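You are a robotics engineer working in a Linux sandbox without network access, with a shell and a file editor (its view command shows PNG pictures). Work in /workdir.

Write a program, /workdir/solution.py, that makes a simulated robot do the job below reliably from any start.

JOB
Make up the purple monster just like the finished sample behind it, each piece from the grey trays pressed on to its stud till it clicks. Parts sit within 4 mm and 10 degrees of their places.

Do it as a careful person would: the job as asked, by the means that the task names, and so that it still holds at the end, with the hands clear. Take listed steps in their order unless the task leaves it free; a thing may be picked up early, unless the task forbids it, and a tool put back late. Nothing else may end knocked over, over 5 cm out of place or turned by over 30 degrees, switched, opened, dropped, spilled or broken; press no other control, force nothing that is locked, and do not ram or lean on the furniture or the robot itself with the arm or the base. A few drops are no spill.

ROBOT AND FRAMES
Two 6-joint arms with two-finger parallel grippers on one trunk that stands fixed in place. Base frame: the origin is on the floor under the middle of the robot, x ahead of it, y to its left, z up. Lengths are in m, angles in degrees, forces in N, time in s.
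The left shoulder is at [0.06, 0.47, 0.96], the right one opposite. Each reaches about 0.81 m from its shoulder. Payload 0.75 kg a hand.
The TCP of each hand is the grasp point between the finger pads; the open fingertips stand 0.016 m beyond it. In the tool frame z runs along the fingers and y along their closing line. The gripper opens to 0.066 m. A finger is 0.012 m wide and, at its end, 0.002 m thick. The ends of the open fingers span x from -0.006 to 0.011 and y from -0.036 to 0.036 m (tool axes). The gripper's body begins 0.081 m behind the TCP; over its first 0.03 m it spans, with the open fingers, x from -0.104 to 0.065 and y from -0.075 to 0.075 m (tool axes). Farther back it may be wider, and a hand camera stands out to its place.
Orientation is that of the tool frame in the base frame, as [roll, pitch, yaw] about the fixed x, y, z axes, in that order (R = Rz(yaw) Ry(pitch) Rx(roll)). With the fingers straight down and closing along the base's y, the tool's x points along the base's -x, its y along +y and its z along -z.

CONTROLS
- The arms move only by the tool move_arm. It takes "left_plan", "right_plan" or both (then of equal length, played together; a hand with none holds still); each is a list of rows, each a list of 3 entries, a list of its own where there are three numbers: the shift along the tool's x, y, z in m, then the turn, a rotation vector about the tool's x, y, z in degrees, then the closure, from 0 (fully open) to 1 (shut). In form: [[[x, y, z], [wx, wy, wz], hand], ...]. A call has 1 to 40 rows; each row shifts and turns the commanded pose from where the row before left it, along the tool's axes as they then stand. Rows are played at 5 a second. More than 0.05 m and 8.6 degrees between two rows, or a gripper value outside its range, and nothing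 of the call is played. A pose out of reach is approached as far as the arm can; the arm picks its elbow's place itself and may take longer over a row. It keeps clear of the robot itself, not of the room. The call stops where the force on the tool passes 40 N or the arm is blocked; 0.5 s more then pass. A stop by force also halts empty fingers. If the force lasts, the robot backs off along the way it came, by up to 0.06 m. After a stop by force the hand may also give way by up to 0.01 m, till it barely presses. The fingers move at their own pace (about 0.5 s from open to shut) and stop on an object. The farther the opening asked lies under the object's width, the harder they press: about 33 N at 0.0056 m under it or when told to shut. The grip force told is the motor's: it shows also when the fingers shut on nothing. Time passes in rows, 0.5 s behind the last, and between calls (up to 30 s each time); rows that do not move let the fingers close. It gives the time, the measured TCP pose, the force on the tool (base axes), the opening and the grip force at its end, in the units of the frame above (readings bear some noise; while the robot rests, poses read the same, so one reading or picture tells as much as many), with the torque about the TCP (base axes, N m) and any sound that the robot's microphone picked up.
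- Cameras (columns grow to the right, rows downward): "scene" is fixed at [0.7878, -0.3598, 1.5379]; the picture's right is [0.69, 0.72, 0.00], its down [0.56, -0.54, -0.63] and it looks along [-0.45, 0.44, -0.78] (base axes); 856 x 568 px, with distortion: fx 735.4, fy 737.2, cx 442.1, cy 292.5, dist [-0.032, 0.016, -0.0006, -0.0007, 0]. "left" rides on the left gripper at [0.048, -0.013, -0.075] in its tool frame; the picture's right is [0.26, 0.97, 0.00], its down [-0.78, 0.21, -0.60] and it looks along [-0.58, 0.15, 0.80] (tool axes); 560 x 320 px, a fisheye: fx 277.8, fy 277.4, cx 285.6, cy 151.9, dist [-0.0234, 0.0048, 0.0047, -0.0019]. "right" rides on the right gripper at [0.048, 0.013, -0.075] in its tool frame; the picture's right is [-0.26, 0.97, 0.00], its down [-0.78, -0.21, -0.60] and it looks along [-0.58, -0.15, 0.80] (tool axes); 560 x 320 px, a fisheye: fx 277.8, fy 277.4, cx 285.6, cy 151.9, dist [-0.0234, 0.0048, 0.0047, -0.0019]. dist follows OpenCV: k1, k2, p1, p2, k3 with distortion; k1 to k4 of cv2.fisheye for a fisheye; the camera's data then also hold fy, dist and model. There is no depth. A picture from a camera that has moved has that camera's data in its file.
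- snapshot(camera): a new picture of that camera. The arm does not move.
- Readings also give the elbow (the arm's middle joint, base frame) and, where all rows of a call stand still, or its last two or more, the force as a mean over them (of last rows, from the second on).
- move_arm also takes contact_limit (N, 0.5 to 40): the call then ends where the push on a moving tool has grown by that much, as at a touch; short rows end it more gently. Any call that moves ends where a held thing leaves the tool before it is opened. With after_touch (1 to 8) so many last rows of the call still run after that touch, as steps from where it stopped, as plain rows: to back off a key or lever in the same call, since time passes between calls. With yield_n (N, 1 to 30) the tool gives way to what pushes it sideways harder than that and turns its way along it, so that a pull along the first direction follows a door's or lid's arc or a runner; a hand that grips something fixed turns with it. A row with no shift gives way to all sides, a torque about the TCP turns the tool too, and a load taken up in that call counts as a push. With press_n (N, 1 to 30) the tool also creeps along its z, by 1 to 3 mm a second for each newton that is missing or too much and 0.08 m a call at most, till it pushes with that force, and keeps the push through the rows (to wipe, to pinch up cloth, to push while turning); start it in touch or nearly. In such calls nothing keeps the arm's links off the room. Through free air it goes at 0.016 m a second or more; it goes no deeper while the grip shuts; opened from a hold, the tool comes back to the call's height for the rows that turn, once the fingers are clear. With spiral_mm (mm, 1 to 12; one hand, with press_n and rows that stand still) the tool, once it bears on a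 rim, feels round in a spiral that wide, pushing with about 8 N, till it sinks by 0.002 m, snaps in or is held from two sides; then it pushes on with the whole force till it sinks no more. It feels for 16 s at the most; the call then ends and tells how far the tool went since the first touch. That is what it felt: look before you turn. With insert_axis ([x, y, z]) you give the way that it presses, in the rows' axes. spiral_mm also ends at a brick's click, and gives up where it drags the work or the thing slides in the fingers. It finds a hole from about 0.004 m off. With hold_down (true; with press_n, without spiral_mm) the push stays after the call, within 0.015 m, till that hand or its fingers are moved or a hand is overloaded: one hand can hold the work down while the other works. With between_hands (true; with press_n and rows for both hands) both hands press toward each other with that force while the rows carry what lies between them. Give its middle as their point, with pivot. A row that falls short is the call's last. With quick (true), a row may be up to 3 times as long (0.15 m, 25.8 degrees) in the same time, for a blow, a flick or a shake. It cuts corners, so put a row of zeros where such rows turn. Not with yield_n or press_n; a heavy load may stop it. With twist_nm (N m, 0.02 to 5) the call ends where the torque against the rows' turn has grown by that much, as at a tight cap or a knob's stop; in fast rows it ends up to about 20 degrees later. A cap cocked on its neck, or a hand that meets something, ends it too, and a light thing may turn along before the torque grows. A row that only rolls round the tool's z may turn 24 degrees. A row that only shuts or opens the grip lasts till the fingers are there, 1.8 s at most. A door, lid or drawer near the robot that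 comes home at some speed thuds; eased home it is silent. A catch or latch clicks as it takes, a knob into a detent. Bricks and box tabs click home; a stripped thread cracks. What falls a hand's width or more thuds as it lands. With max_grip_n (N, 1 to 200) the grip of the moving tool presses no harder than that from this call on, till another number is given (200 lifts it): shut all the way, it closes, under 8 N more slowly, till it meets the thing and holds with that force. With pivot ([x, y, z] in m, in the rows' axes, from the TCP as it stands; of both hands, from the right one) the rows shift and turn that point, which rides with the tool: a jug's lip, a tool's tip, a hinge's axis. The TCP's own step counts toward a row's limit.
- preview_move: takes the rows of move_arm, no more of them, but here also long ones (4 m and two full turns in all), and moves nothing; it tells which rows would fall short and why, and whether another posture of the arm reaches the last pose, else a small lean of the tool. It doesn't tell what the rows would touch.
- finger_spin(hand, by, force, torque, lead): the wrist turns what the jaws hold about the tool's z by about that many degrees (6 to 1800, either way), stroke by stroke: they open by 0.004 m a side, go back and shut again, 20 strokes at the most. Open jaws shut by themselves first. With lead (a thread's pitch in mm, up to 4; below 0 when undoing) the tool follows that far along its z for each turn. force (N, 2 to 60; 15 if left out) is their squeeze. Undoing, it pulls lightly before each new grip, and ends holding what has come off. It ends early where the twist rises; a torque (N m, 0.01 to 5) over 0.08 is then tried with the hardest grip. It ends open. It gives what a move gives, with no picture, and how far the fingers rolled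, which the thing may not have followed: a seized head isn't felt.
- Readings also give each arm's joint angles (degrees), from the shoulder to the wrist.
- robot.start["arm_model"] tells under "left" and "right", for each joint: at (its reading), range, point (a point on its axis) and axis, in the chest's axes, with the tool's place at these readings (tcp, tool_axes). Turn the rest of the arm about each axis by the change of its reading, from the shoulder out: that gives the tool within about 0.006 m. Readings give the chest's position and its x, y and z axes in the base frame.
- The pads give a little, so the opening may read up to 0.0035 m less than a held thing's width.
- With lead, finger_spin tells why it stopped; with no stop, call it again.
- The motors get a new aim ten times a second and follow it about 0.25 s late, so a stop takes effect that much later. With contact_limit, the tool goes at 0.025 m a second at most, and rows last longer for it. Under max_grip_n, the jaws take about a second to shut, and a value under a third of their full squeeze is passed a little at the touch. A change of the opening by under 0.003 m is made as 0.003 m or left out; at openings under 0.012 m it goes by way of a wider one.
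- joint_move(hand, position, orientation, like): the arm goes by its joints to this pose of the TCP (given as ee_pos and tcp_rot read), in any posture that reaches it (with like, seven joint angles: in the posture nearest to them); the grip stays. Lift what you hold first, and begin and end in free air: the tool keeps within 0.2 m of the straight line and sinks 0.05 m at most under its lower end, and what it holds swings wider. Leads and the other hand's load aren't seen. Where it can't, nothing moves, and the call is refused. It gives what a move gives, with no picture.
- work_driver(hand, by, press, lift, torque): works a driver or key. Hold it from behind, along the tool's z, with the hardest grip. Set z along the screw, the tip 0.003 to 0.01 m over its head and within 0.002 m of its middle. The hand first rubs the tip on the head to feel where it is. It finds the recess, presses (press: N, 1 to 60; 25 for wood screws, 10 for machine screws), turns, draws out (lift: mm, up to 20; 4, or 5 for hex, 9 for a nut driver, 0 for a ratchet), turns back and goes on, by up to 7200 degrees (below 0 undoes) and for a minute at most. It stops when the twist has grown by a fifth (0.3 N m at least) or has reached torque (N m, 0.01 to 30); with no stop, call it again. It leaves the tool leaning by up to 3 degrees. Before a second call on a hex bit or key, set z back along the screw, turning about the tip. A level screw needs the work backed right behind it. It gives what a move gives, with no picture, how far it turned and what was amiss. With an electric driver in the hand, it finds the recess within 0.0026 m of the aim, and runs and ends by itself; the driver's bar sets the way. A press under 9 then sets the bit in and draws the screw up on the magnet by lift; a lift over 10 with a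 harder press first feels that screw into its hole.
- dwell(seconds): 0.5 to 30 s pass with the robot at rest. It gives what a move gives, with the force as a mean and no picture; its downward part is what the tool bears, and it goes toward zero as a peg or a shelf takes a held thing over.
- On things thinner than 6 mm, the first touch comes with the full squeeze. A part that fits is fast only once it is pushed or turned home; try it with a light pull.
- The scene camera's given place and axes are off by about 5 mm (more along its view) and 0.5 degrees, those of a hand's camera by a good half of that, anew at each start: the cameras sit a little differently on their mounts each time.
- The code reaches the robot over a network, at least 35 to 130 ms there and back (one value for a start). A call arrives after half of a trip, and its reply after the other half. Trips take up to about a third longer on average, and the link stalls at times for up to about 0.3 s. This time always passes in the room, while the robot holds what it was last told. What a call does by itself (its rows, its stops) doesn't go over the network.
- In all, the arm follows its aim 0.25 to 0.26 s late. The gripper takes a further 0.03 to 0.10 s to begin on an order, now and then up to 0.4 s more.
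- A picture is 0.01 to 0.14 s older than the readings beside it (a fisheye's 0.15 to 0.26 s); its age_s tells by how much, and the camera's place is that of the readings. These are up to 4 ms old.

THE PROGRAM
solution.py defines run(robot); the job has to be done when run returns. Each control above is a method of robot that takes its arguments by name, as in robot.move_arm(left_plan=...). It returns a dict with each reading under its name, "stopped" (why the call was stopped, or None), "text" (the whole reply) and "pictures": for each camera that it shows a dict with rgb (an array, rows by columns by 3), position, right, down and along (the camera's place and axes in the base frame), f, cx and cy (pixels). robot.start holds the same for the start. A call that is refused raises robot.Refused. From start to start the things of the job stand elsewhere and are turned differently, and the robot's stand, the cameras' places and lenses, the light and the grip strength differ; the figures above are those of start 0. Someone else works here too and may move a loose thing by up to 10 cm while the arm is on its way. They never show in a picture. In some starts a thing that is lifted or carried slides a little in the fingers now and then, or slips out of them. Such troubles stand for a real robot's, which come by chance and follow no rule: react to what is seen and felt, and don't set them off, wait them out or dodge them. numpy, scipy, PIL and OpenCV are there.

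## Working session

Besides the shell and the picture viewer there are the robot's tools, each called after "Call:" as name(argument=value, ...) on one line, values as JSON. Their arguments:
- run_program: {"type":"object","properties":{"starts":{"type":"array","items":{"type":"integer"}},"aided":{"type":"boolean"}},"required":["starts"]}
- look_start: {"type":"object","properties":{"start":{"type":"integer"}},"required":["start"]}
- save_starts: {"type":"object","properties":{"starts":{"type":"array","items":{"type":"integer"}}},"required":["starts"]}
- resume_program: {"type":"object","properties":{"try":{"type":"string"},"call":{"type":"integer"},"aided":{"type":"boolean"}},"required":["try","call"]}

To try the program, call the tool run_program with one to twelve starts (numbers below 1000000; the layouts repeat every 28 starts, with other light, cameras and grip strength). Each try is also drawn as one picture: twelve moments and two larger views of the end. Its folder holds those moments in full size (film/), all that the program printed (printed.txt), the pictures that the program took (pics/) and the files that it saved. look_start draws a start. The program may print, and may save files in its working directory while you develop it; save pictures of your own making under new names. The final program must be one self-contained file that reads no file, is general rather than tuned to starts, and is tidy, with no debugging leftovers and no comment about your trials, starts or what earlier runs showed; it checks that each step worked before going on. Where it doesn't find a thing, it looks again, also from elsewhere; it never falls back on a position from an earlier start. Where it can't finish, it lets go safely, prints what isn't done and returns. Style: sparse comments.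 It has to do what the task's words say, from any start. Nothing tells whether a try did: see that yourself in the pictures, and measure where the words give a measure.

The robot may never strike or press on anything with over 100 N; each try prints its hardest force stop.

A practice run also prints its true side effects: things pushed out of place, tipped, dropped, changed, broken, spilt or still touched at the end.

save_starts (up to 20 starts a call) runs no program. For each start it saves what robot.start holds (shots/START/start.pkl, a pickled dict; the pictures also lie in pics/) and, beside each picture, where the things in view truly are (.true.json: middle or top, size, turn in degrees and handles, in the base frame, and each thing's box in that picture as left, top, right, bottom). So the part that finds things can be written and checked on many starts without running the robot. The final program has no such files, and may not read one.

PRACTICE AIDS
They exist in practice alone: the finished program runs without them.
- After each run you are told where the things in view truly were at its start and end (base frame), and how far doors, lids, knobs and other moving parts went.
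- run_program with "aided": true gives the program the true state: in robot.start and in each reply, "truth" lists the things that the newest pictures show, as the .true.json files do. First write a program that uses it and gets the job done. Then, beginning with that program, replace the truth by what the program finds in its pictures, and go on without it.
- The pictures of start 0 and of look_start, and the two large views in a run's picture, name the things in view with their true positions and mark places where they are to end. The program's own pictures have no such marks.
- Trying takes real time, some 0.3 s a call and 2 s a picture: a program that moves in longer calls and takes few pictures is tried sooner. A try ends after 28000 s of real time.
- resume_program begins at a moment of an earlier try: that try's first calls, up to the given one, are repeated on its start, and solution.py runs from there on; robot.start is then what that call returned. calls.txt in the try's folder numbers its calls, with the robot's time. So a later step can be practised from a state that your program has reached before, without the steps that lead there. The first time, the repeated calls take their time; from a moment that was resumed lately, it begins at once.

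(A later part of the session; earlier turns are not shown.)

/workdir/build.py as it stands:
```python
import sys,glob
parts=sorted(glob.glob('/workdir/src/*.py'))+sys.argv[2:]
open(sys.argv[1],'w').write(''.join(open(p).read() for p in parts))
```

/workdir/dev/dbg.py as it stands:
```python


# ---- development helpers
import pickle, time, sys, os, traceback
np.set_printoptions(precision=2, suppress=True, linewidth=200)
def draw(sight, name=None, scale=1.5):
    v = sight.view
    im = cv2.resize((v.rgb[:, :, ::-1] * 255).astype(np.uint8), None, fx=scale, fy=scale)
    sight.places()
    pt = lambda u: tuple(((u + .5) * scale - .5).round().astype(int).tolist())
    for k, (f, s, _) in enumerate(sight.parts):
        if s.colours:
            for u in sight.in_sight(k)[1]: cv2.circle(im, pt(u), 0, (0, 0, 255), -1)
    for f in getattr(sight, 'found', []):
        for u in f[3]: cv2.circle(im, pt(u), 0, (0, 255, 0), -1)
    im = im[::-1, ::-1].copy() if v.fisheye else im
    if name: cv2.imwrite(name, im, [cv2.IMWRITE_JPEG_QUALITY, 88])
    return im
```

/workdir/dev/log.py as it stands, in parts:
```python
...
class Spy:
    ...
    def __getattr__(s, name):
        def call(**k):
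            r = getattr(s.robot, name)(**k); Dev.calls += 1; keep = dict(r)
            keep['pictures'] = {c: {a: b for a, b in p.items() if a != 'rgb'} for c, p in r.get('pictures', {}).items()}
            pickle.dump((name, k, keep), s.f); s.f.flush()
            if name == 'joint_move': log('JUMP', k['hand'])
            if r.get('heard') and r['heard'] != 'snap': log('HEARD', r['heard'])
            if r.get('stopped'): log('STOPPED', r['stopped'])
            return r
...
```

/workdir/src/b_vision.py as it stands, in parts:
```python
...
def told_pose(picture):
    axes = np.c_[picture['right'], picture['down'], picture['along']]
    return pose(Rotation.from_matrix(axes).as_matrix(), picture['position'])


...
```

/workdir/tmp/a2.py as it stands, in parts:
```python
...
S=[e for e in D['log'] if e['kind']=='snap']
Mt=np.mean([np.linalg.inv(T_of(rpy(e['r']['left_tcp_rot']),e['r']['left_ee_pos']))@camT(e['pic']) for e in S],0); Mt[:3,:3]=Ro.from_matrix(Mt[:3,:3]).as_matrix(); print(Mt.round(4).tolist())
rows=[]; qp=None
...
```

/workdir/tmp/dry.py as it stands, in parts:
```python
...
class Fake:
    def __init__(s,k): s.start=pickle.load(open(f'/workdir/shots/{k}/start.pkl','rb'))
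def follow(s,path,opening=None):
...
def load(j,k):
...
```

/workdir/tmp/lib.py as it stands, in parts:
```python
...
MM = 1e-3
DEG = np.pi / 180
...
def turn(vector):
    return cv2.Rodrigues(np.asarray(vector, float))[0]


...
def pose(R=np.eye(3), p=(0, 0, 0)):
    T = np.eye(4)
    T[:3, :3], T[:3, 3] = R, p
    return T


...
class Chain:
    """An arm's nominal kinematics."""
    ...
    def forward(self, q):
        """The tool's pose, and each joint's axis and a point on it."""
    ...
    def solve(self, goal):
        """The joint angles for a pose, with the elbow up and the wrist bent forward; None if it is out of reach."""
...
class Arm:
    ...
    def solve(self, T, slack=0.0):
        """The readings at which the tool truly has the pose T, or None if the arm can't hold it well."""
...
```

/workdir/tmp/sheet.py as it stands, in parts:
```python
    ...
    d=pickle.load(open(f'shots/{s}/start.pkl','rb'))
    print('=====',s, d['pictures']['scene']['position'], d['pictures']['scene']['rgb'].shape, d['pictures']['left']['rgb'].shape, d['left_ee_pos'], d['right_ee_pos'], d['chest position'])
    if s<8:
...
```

View /workdir/tmp/z1.png

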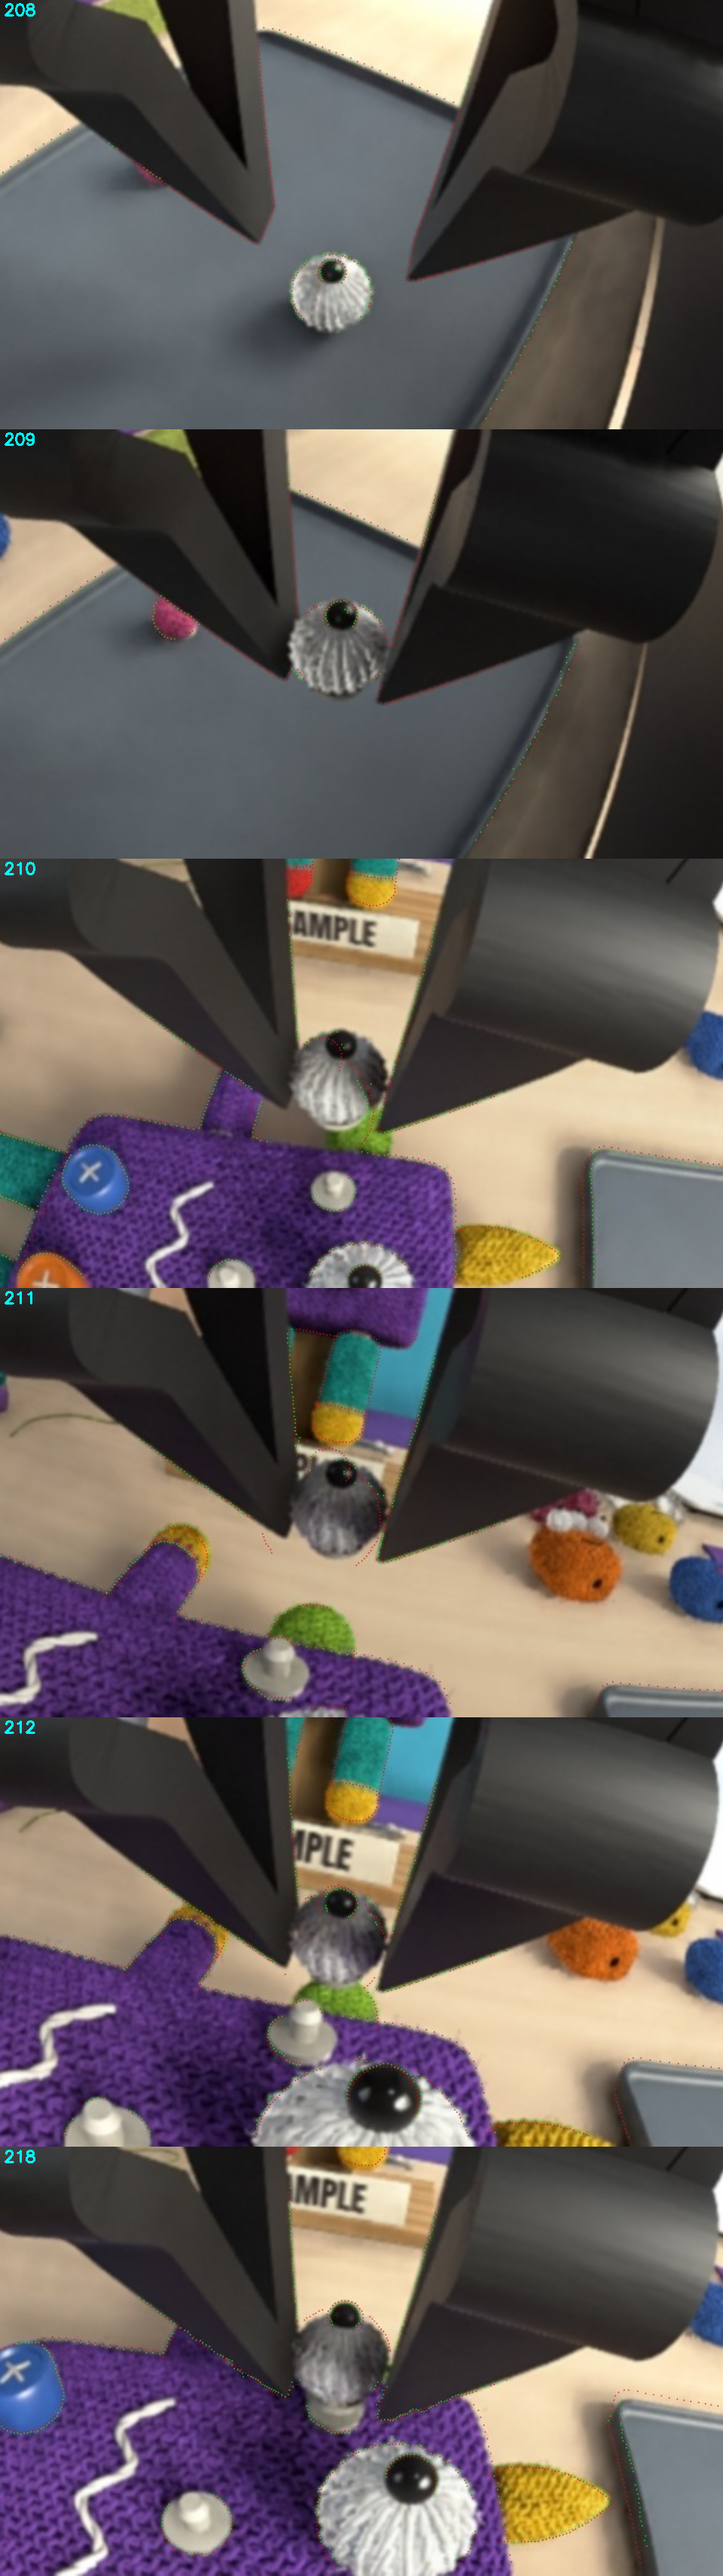

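View /workdir/tmp/z.png

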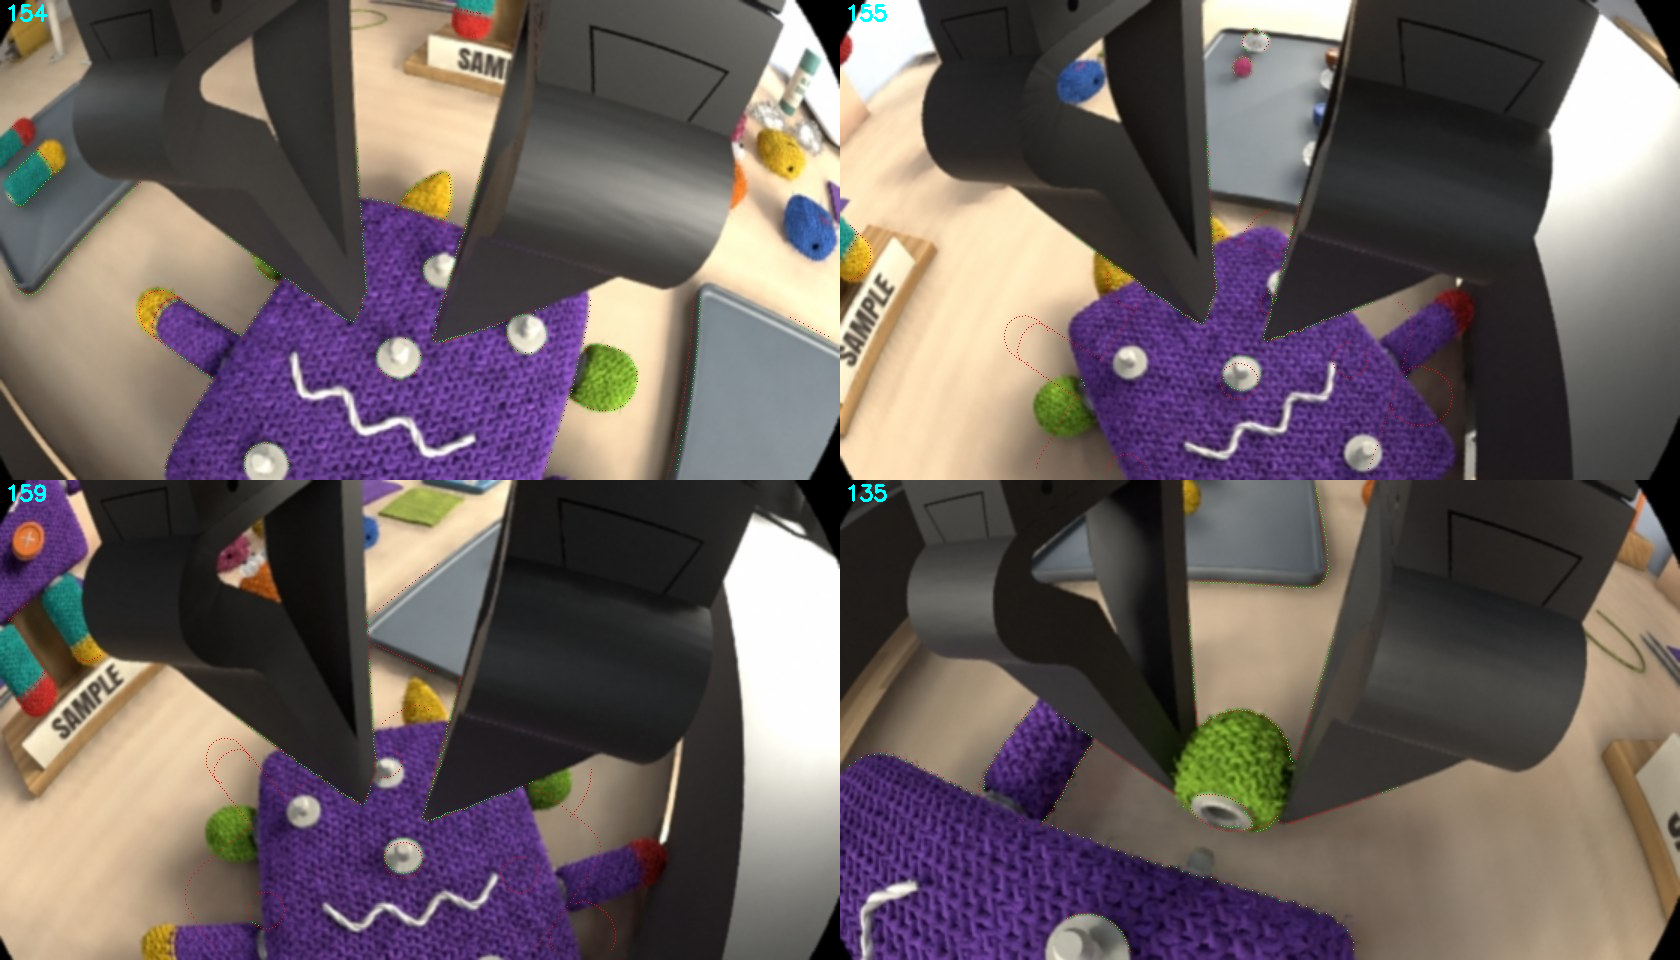

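```bash
cd /workdir; cat > tmp/rp.py <<'E'
import pickle,glob,numpy as np
def replies(tag):
    d=sorted(glob.glob('/workdir/runs/'+tag+'*'))[0]; f=open(d+'/replies.pkl','rb'); start=pickle.load(f); out=[]
    try:
        while 1: out.append(pickle.load(f))
    except EOFError: pass
    return d,start,out
E
cd tmp; python - <<'E'
from rp import *
d,s,R=replies('020')
for c in range(671,677):
    n,k,r=R[c-1]; print(c,n,len(k.get('right_plan',[])),r['time_s'],r['right_ee_pos'],r['right_tcp_rot'],r['right_joint angles'],r['right_contact_force'],[x for x in r if x not in s and x not in('text',)])
print(R[673][2]['text'][:300].replace('\n',' | ')); print(R[674][2]['text'][-500:].replace('\n',' | '))
import cv2
ims=[]
for k in (3,0,1,12):
    st=pickle.load(open(f'/workdir/shots/{k}/start.pkl','rb')); p=st['pictures']['scene']; im=p['rgb'][:,:,::-1].copy()
    Rm=np.array([p['right'],p['down'],p['along']])
    for z,col in((.75,(0,0,255)),(.79,(0,255,0))):
        X=np.c_[np.full(40,.176),np.linspace(-.7,.7,40),np.full(40,z)]
        U=cv2.projectPoints((X-p['position'])@Rm.T,np.zeros(3),np.zeros(3),np.array([[p['f'],0,p['cx']],[0,p['fy'],p['cy']],[0,0,1]]),np.array(p['dist']))[0][:,0]
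        for u in U:
            if abs(u).max()<2000: cv2.circle(im,tuple(u.round().astype(int).tolist()),1,col,-1)
    ims.append(cv2.resize(im,(760,504)))
cv2.imwrite('z.png',np.vstack([np.hstack(ims[:2]),np.hstack(ims[2:])]))
E
```

```text
671 move_arm 29 1400.2 [0.3485, 0.1275, 0.8714] [178.1, 55.1, -97.9] [57.9, 44.2, 0.0, 75.3, 69.4, 23.0, -82.4] [-2.8, -3.1, 0.2] ['left_mean force', 'right_mean force', "right joints allow a turn about the tool's z of"]Traceback (most recent call last):
  File "<stdin>", line 4, in <module>
KeyError: 'time_s'
```

View /workdir/tmp/z.png

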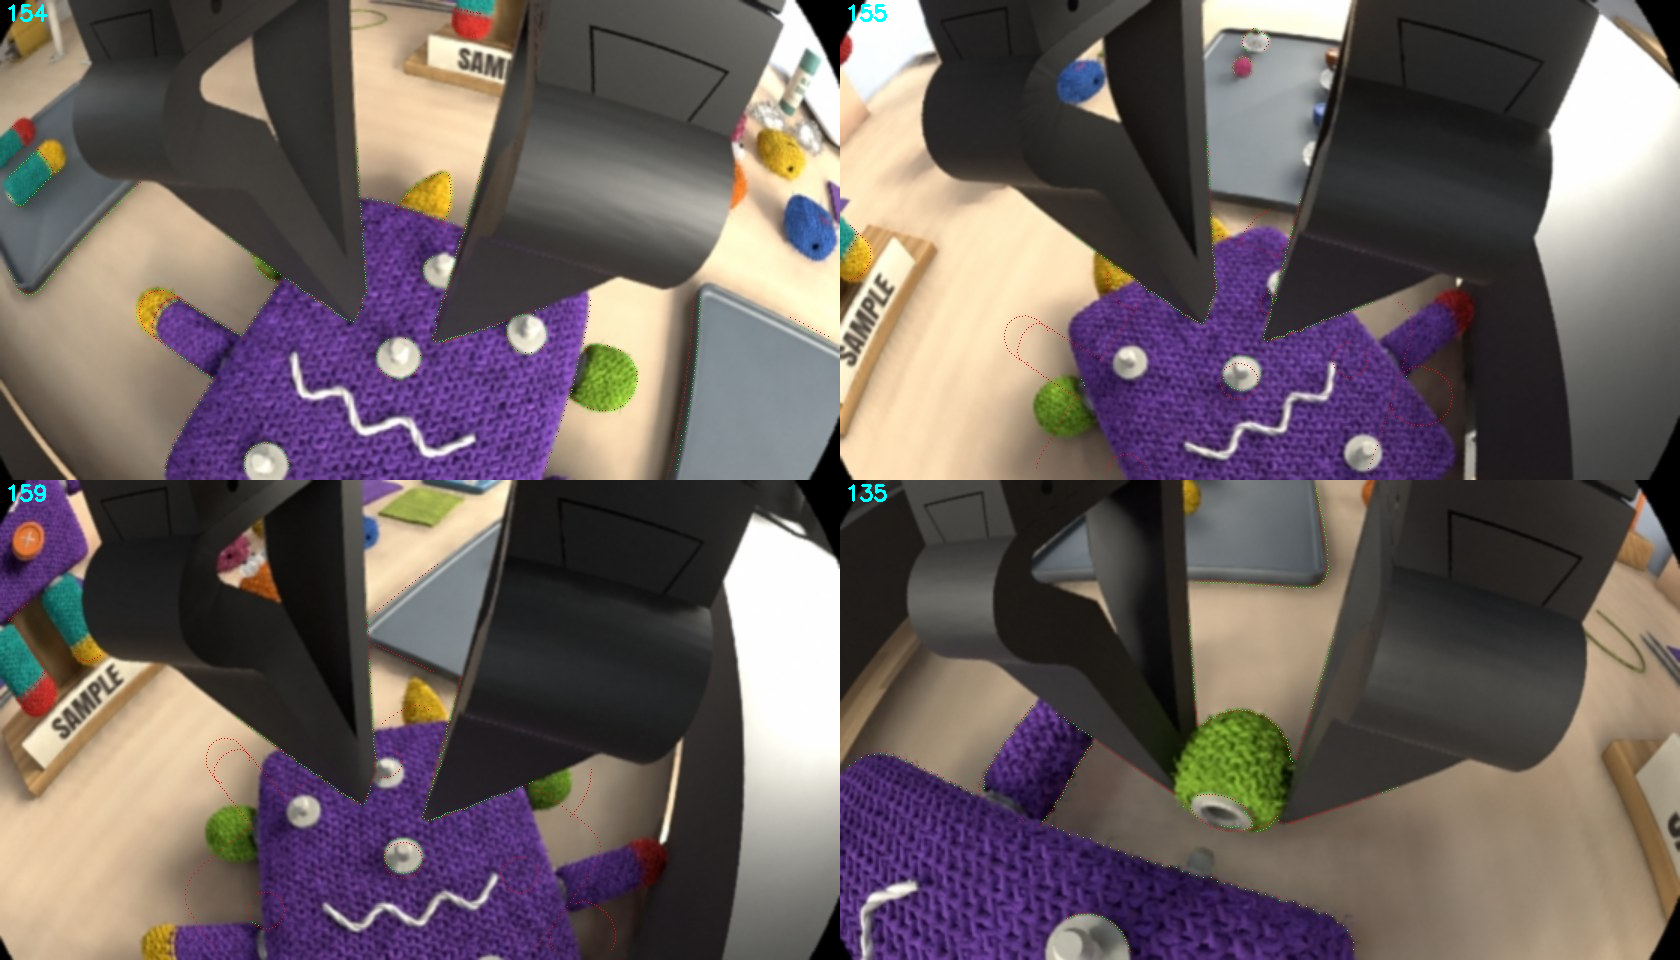

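```bash
cd /workdir/tmp; python - <<'E'
from rp import *
d,s,R=replies('020')
for c in (671,673,674,675,676):
    n,k,r=R[c-1]; print(c,len(k.get('right_plan',[])),r['time_s'],r['right_ee_pos'],r['right_tcp_rot'],r['right_joint angles'],r['right_contact_force'],r.get('right_mean force'))
for c in (673,674): print([l for l in R[c-1][2]['text'].split('\n') if not l.startswith(('left_','right_','chest','time'))])
import collections,re
C=collections.Counter(re.sub(r'-?\d+\.?\d*','#',l)[:150] for n,k,r in R for l in r['text'].split('\n') if not l.startswith(('left_','right_','chest','time')))
for l,n in C.items(): print(n,l)
import cv2
ims=[]
for k in (3,0,1,12):
    st=pickle.load(open(f'/workdir/shots/{k}/start.pkl','rb')); p=st['pictures']['scene']; im=p['rgb'][:,:,::-1].copy()
    Rm=np.array([p['right'],p['down'],p['along']])
    for z,col in((.75,(0,0,255)),(.79,(0,255,0))):
        X=np.c_[np.full(40,.176),np.linspace(-.7,.7,40),np.full(40,z)]
        U=cv2.projectPoints((X-p['position'])@Rm.T,np.zeros(3),np.zeros(3),np.array([[p['f'],0,p['cx']],[0,p['fy'],p['cy']],[0,0,1]]),np.array(p['dist']))[0][:,0]
        for u in U:
            if abs(u).max()<2000: cv2.circle(im,tuple(u.round().astype(int).tolist()),1,col,-1)
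    ims.append(cv2.resize(im,(760,504)))
cv2.imwrite('z.png',np.vstack([np.hstack(ims[:2]),np.hstack(ims[2:])]))
E
```

```text
671 29 1400.2 [0.3485, 0.1275, 0.8714] [178.1, 55.1, -97.9] [57.9, 44.2, 0.0, 75.3, 69.4, 23.0, -82.4] [-2.8, -3.1, 0.2] [-2.58, -3.78, 1.19]
673 8 1403.0 [0.3526, 0.1454, 0.8458] [177.4, 55.1, -98.6] [58.5, 50.2, 0.0, 69.0, 68.8, 22.7, -81.1] [-2.7, -4.7, 2.1] [-2.69, -5.59, 2.15]
674 9 1405.5 [0.3504, 0.1465, 0.8352] [178.2, 54.8, -97.8] [58.9, 51.3, 0.0, 68.9, 70.0, 22.0, -82.8] [-2.1, -2.6, 2.0] None
675 9 1408.0 [0.3523, 0.1459, 0.8343] [178.2, 54.7, -97.8] [58.7, 51.4, 0.0, 68.7, 69.5, 22.2, -82.4] [-3.2, -5.7, 1.8] None
676 13 1411.2 [0.3491, 0.1423, 0.8127] [177.6, 53.2, -98.0] [58.7, 53.2, 0.0, 69.0, 70.6, 22.1, -84.0] [-0.4, -2.6, 16.4] None
["right joints allow a turn about the tool's z of: [250.0, -90.0]"]
["right joints allow a turn about the tool's z of: [260.0, -90.0]"]
121 right joints allow a turn about the tool's z of: [#, #]
740 left joints allow a turn about the tool's z of: [#, #]
234 taken
14 heard: snap
1 right hand out of reach, approached as far as the arm can: row # (row #: the arm would meet the robot's body; short by # m and # degrees)
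```

View /workdir/tmp/z.png

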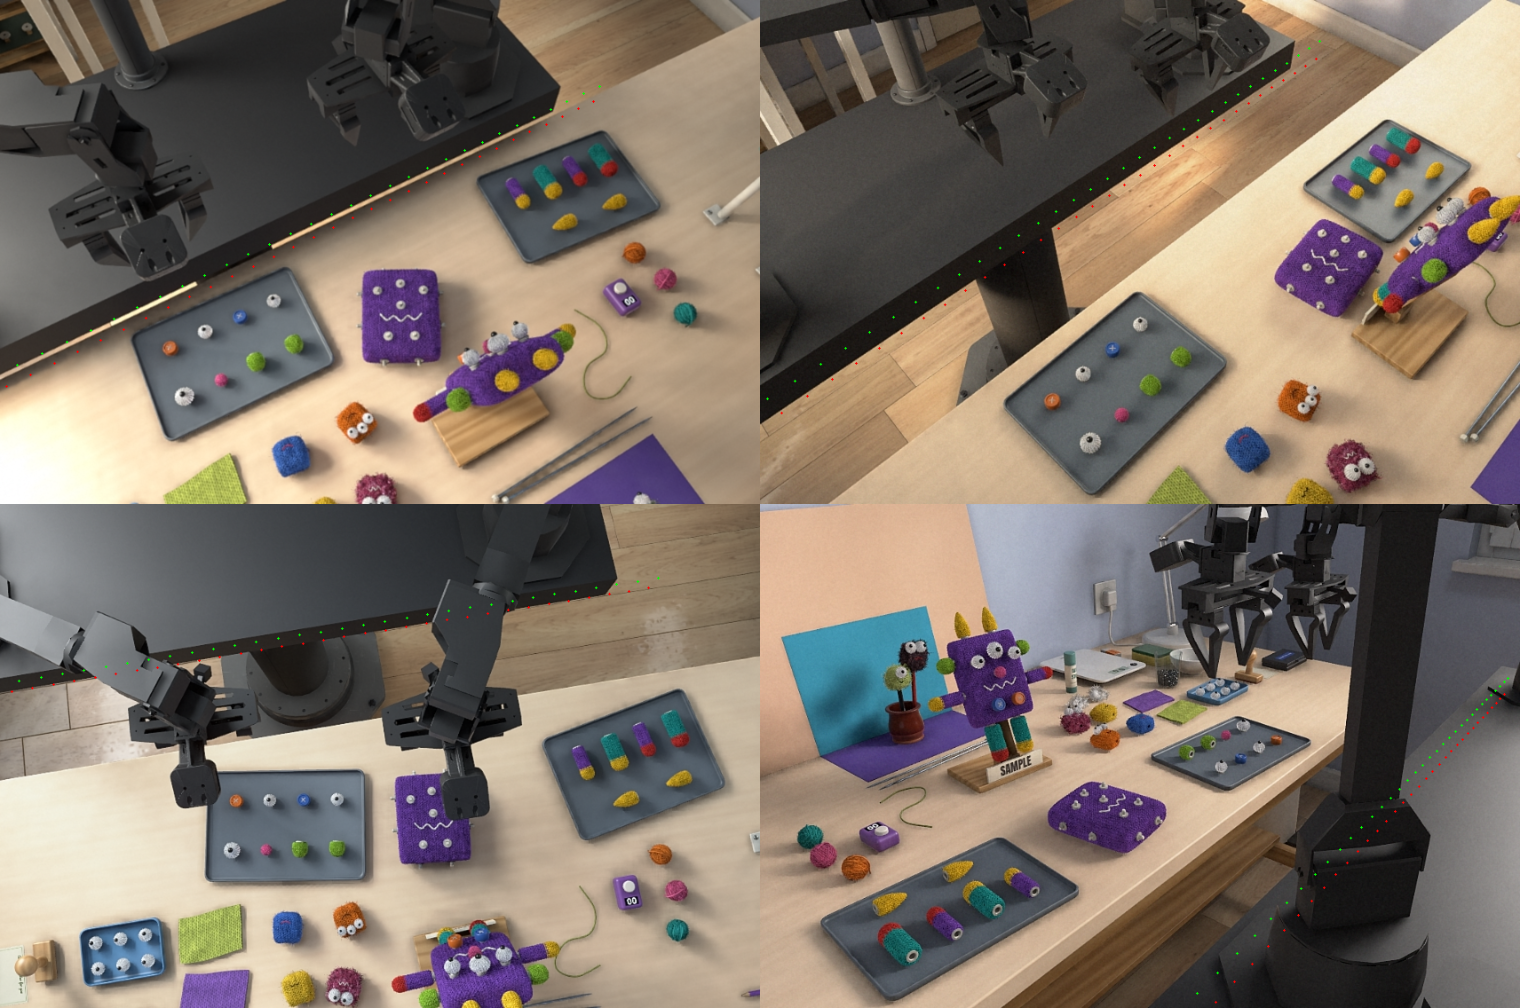

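```bash
cd /workdir; python build.py tmp/lib.py dev/dbg.py; cd tmp; python - <<'E'
from rp import *
from lib import *
d,s,R=replies('020')
for c,(n,k,r) in enumerate(R,1):
    if 'out of reach' in r['text']:
        print(c,[l for l in r['text'].split('\n') if 'reach' in l],r['stopped'],list(r)[-6:])
        pr=[x[2] for x in R[:c-1] if 'right_ee_pos' in x[2]][-1]
        T=pose(Rotation.from_euler('xyz',pr['right_tcp_rot'],degrees=True).as_matrix(),pr['right_ee_pos']); ch=Chain(s,'right'); print(pr['left_ee_pos'],pr['left_tcp_rot'],pr['left_elbow'])
        for i,(sh,w,g) in enumerate(k['right_plan'],1):
            T=T@pose(turn(np.array(w)*DEG),sh)
            if i%3==1: q=ch.solve(T); print(i,T[:3,3]/MM,T[:3,2],np.degrees(q).round(), ch.forward(q)[2][4]/MM)
E
```

```text
494 ["right hand out of reach, approached as far as the arm can: row 7 (row 7: the arm would meet the robot's body; short by 0.006 m and 1.0 degrees)"] None ['right hand out of reach, approached as far as the arm can', "right joints allow a turn about the tool's z of", 'chest position', 'chest axes', 'truth', 'pictures']
[0.3489, 0.2536, 0.8292] [179.4, 5.2, -125.6] [0.1699, 0.3791, 1.231]
1 [272.21 141.45 806.78] [ 0.43  0.54 -0.72] [ 76.  49.  74. -46.  23.  64.] [186.71  32.69 950.81]
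4 [270.78 134.11 789.96] [ 0.42  0.52 -0.74] [ 76.  50.  74. -46.  23.  64.] [186.47  30.36 938.33]
7 [269.29 126.42 773.47] [ 0.42  0.49 -0.76] [ 76.  51.  75. -46.  23.  64.] [185.79  27.84 925.77]
10 [268.18 121.07 762.66] [ 0.41  0.48 -0.78] [ 76.  52.  75. -46.  24.  63.] [185.47  26.06 917.64]
13 [268.18 121.07 762.66] [ 0.41  0.48 -0.78] [ 76.  52.  75. -46.  24.  64.] [185.47  26.06 917.64]
```

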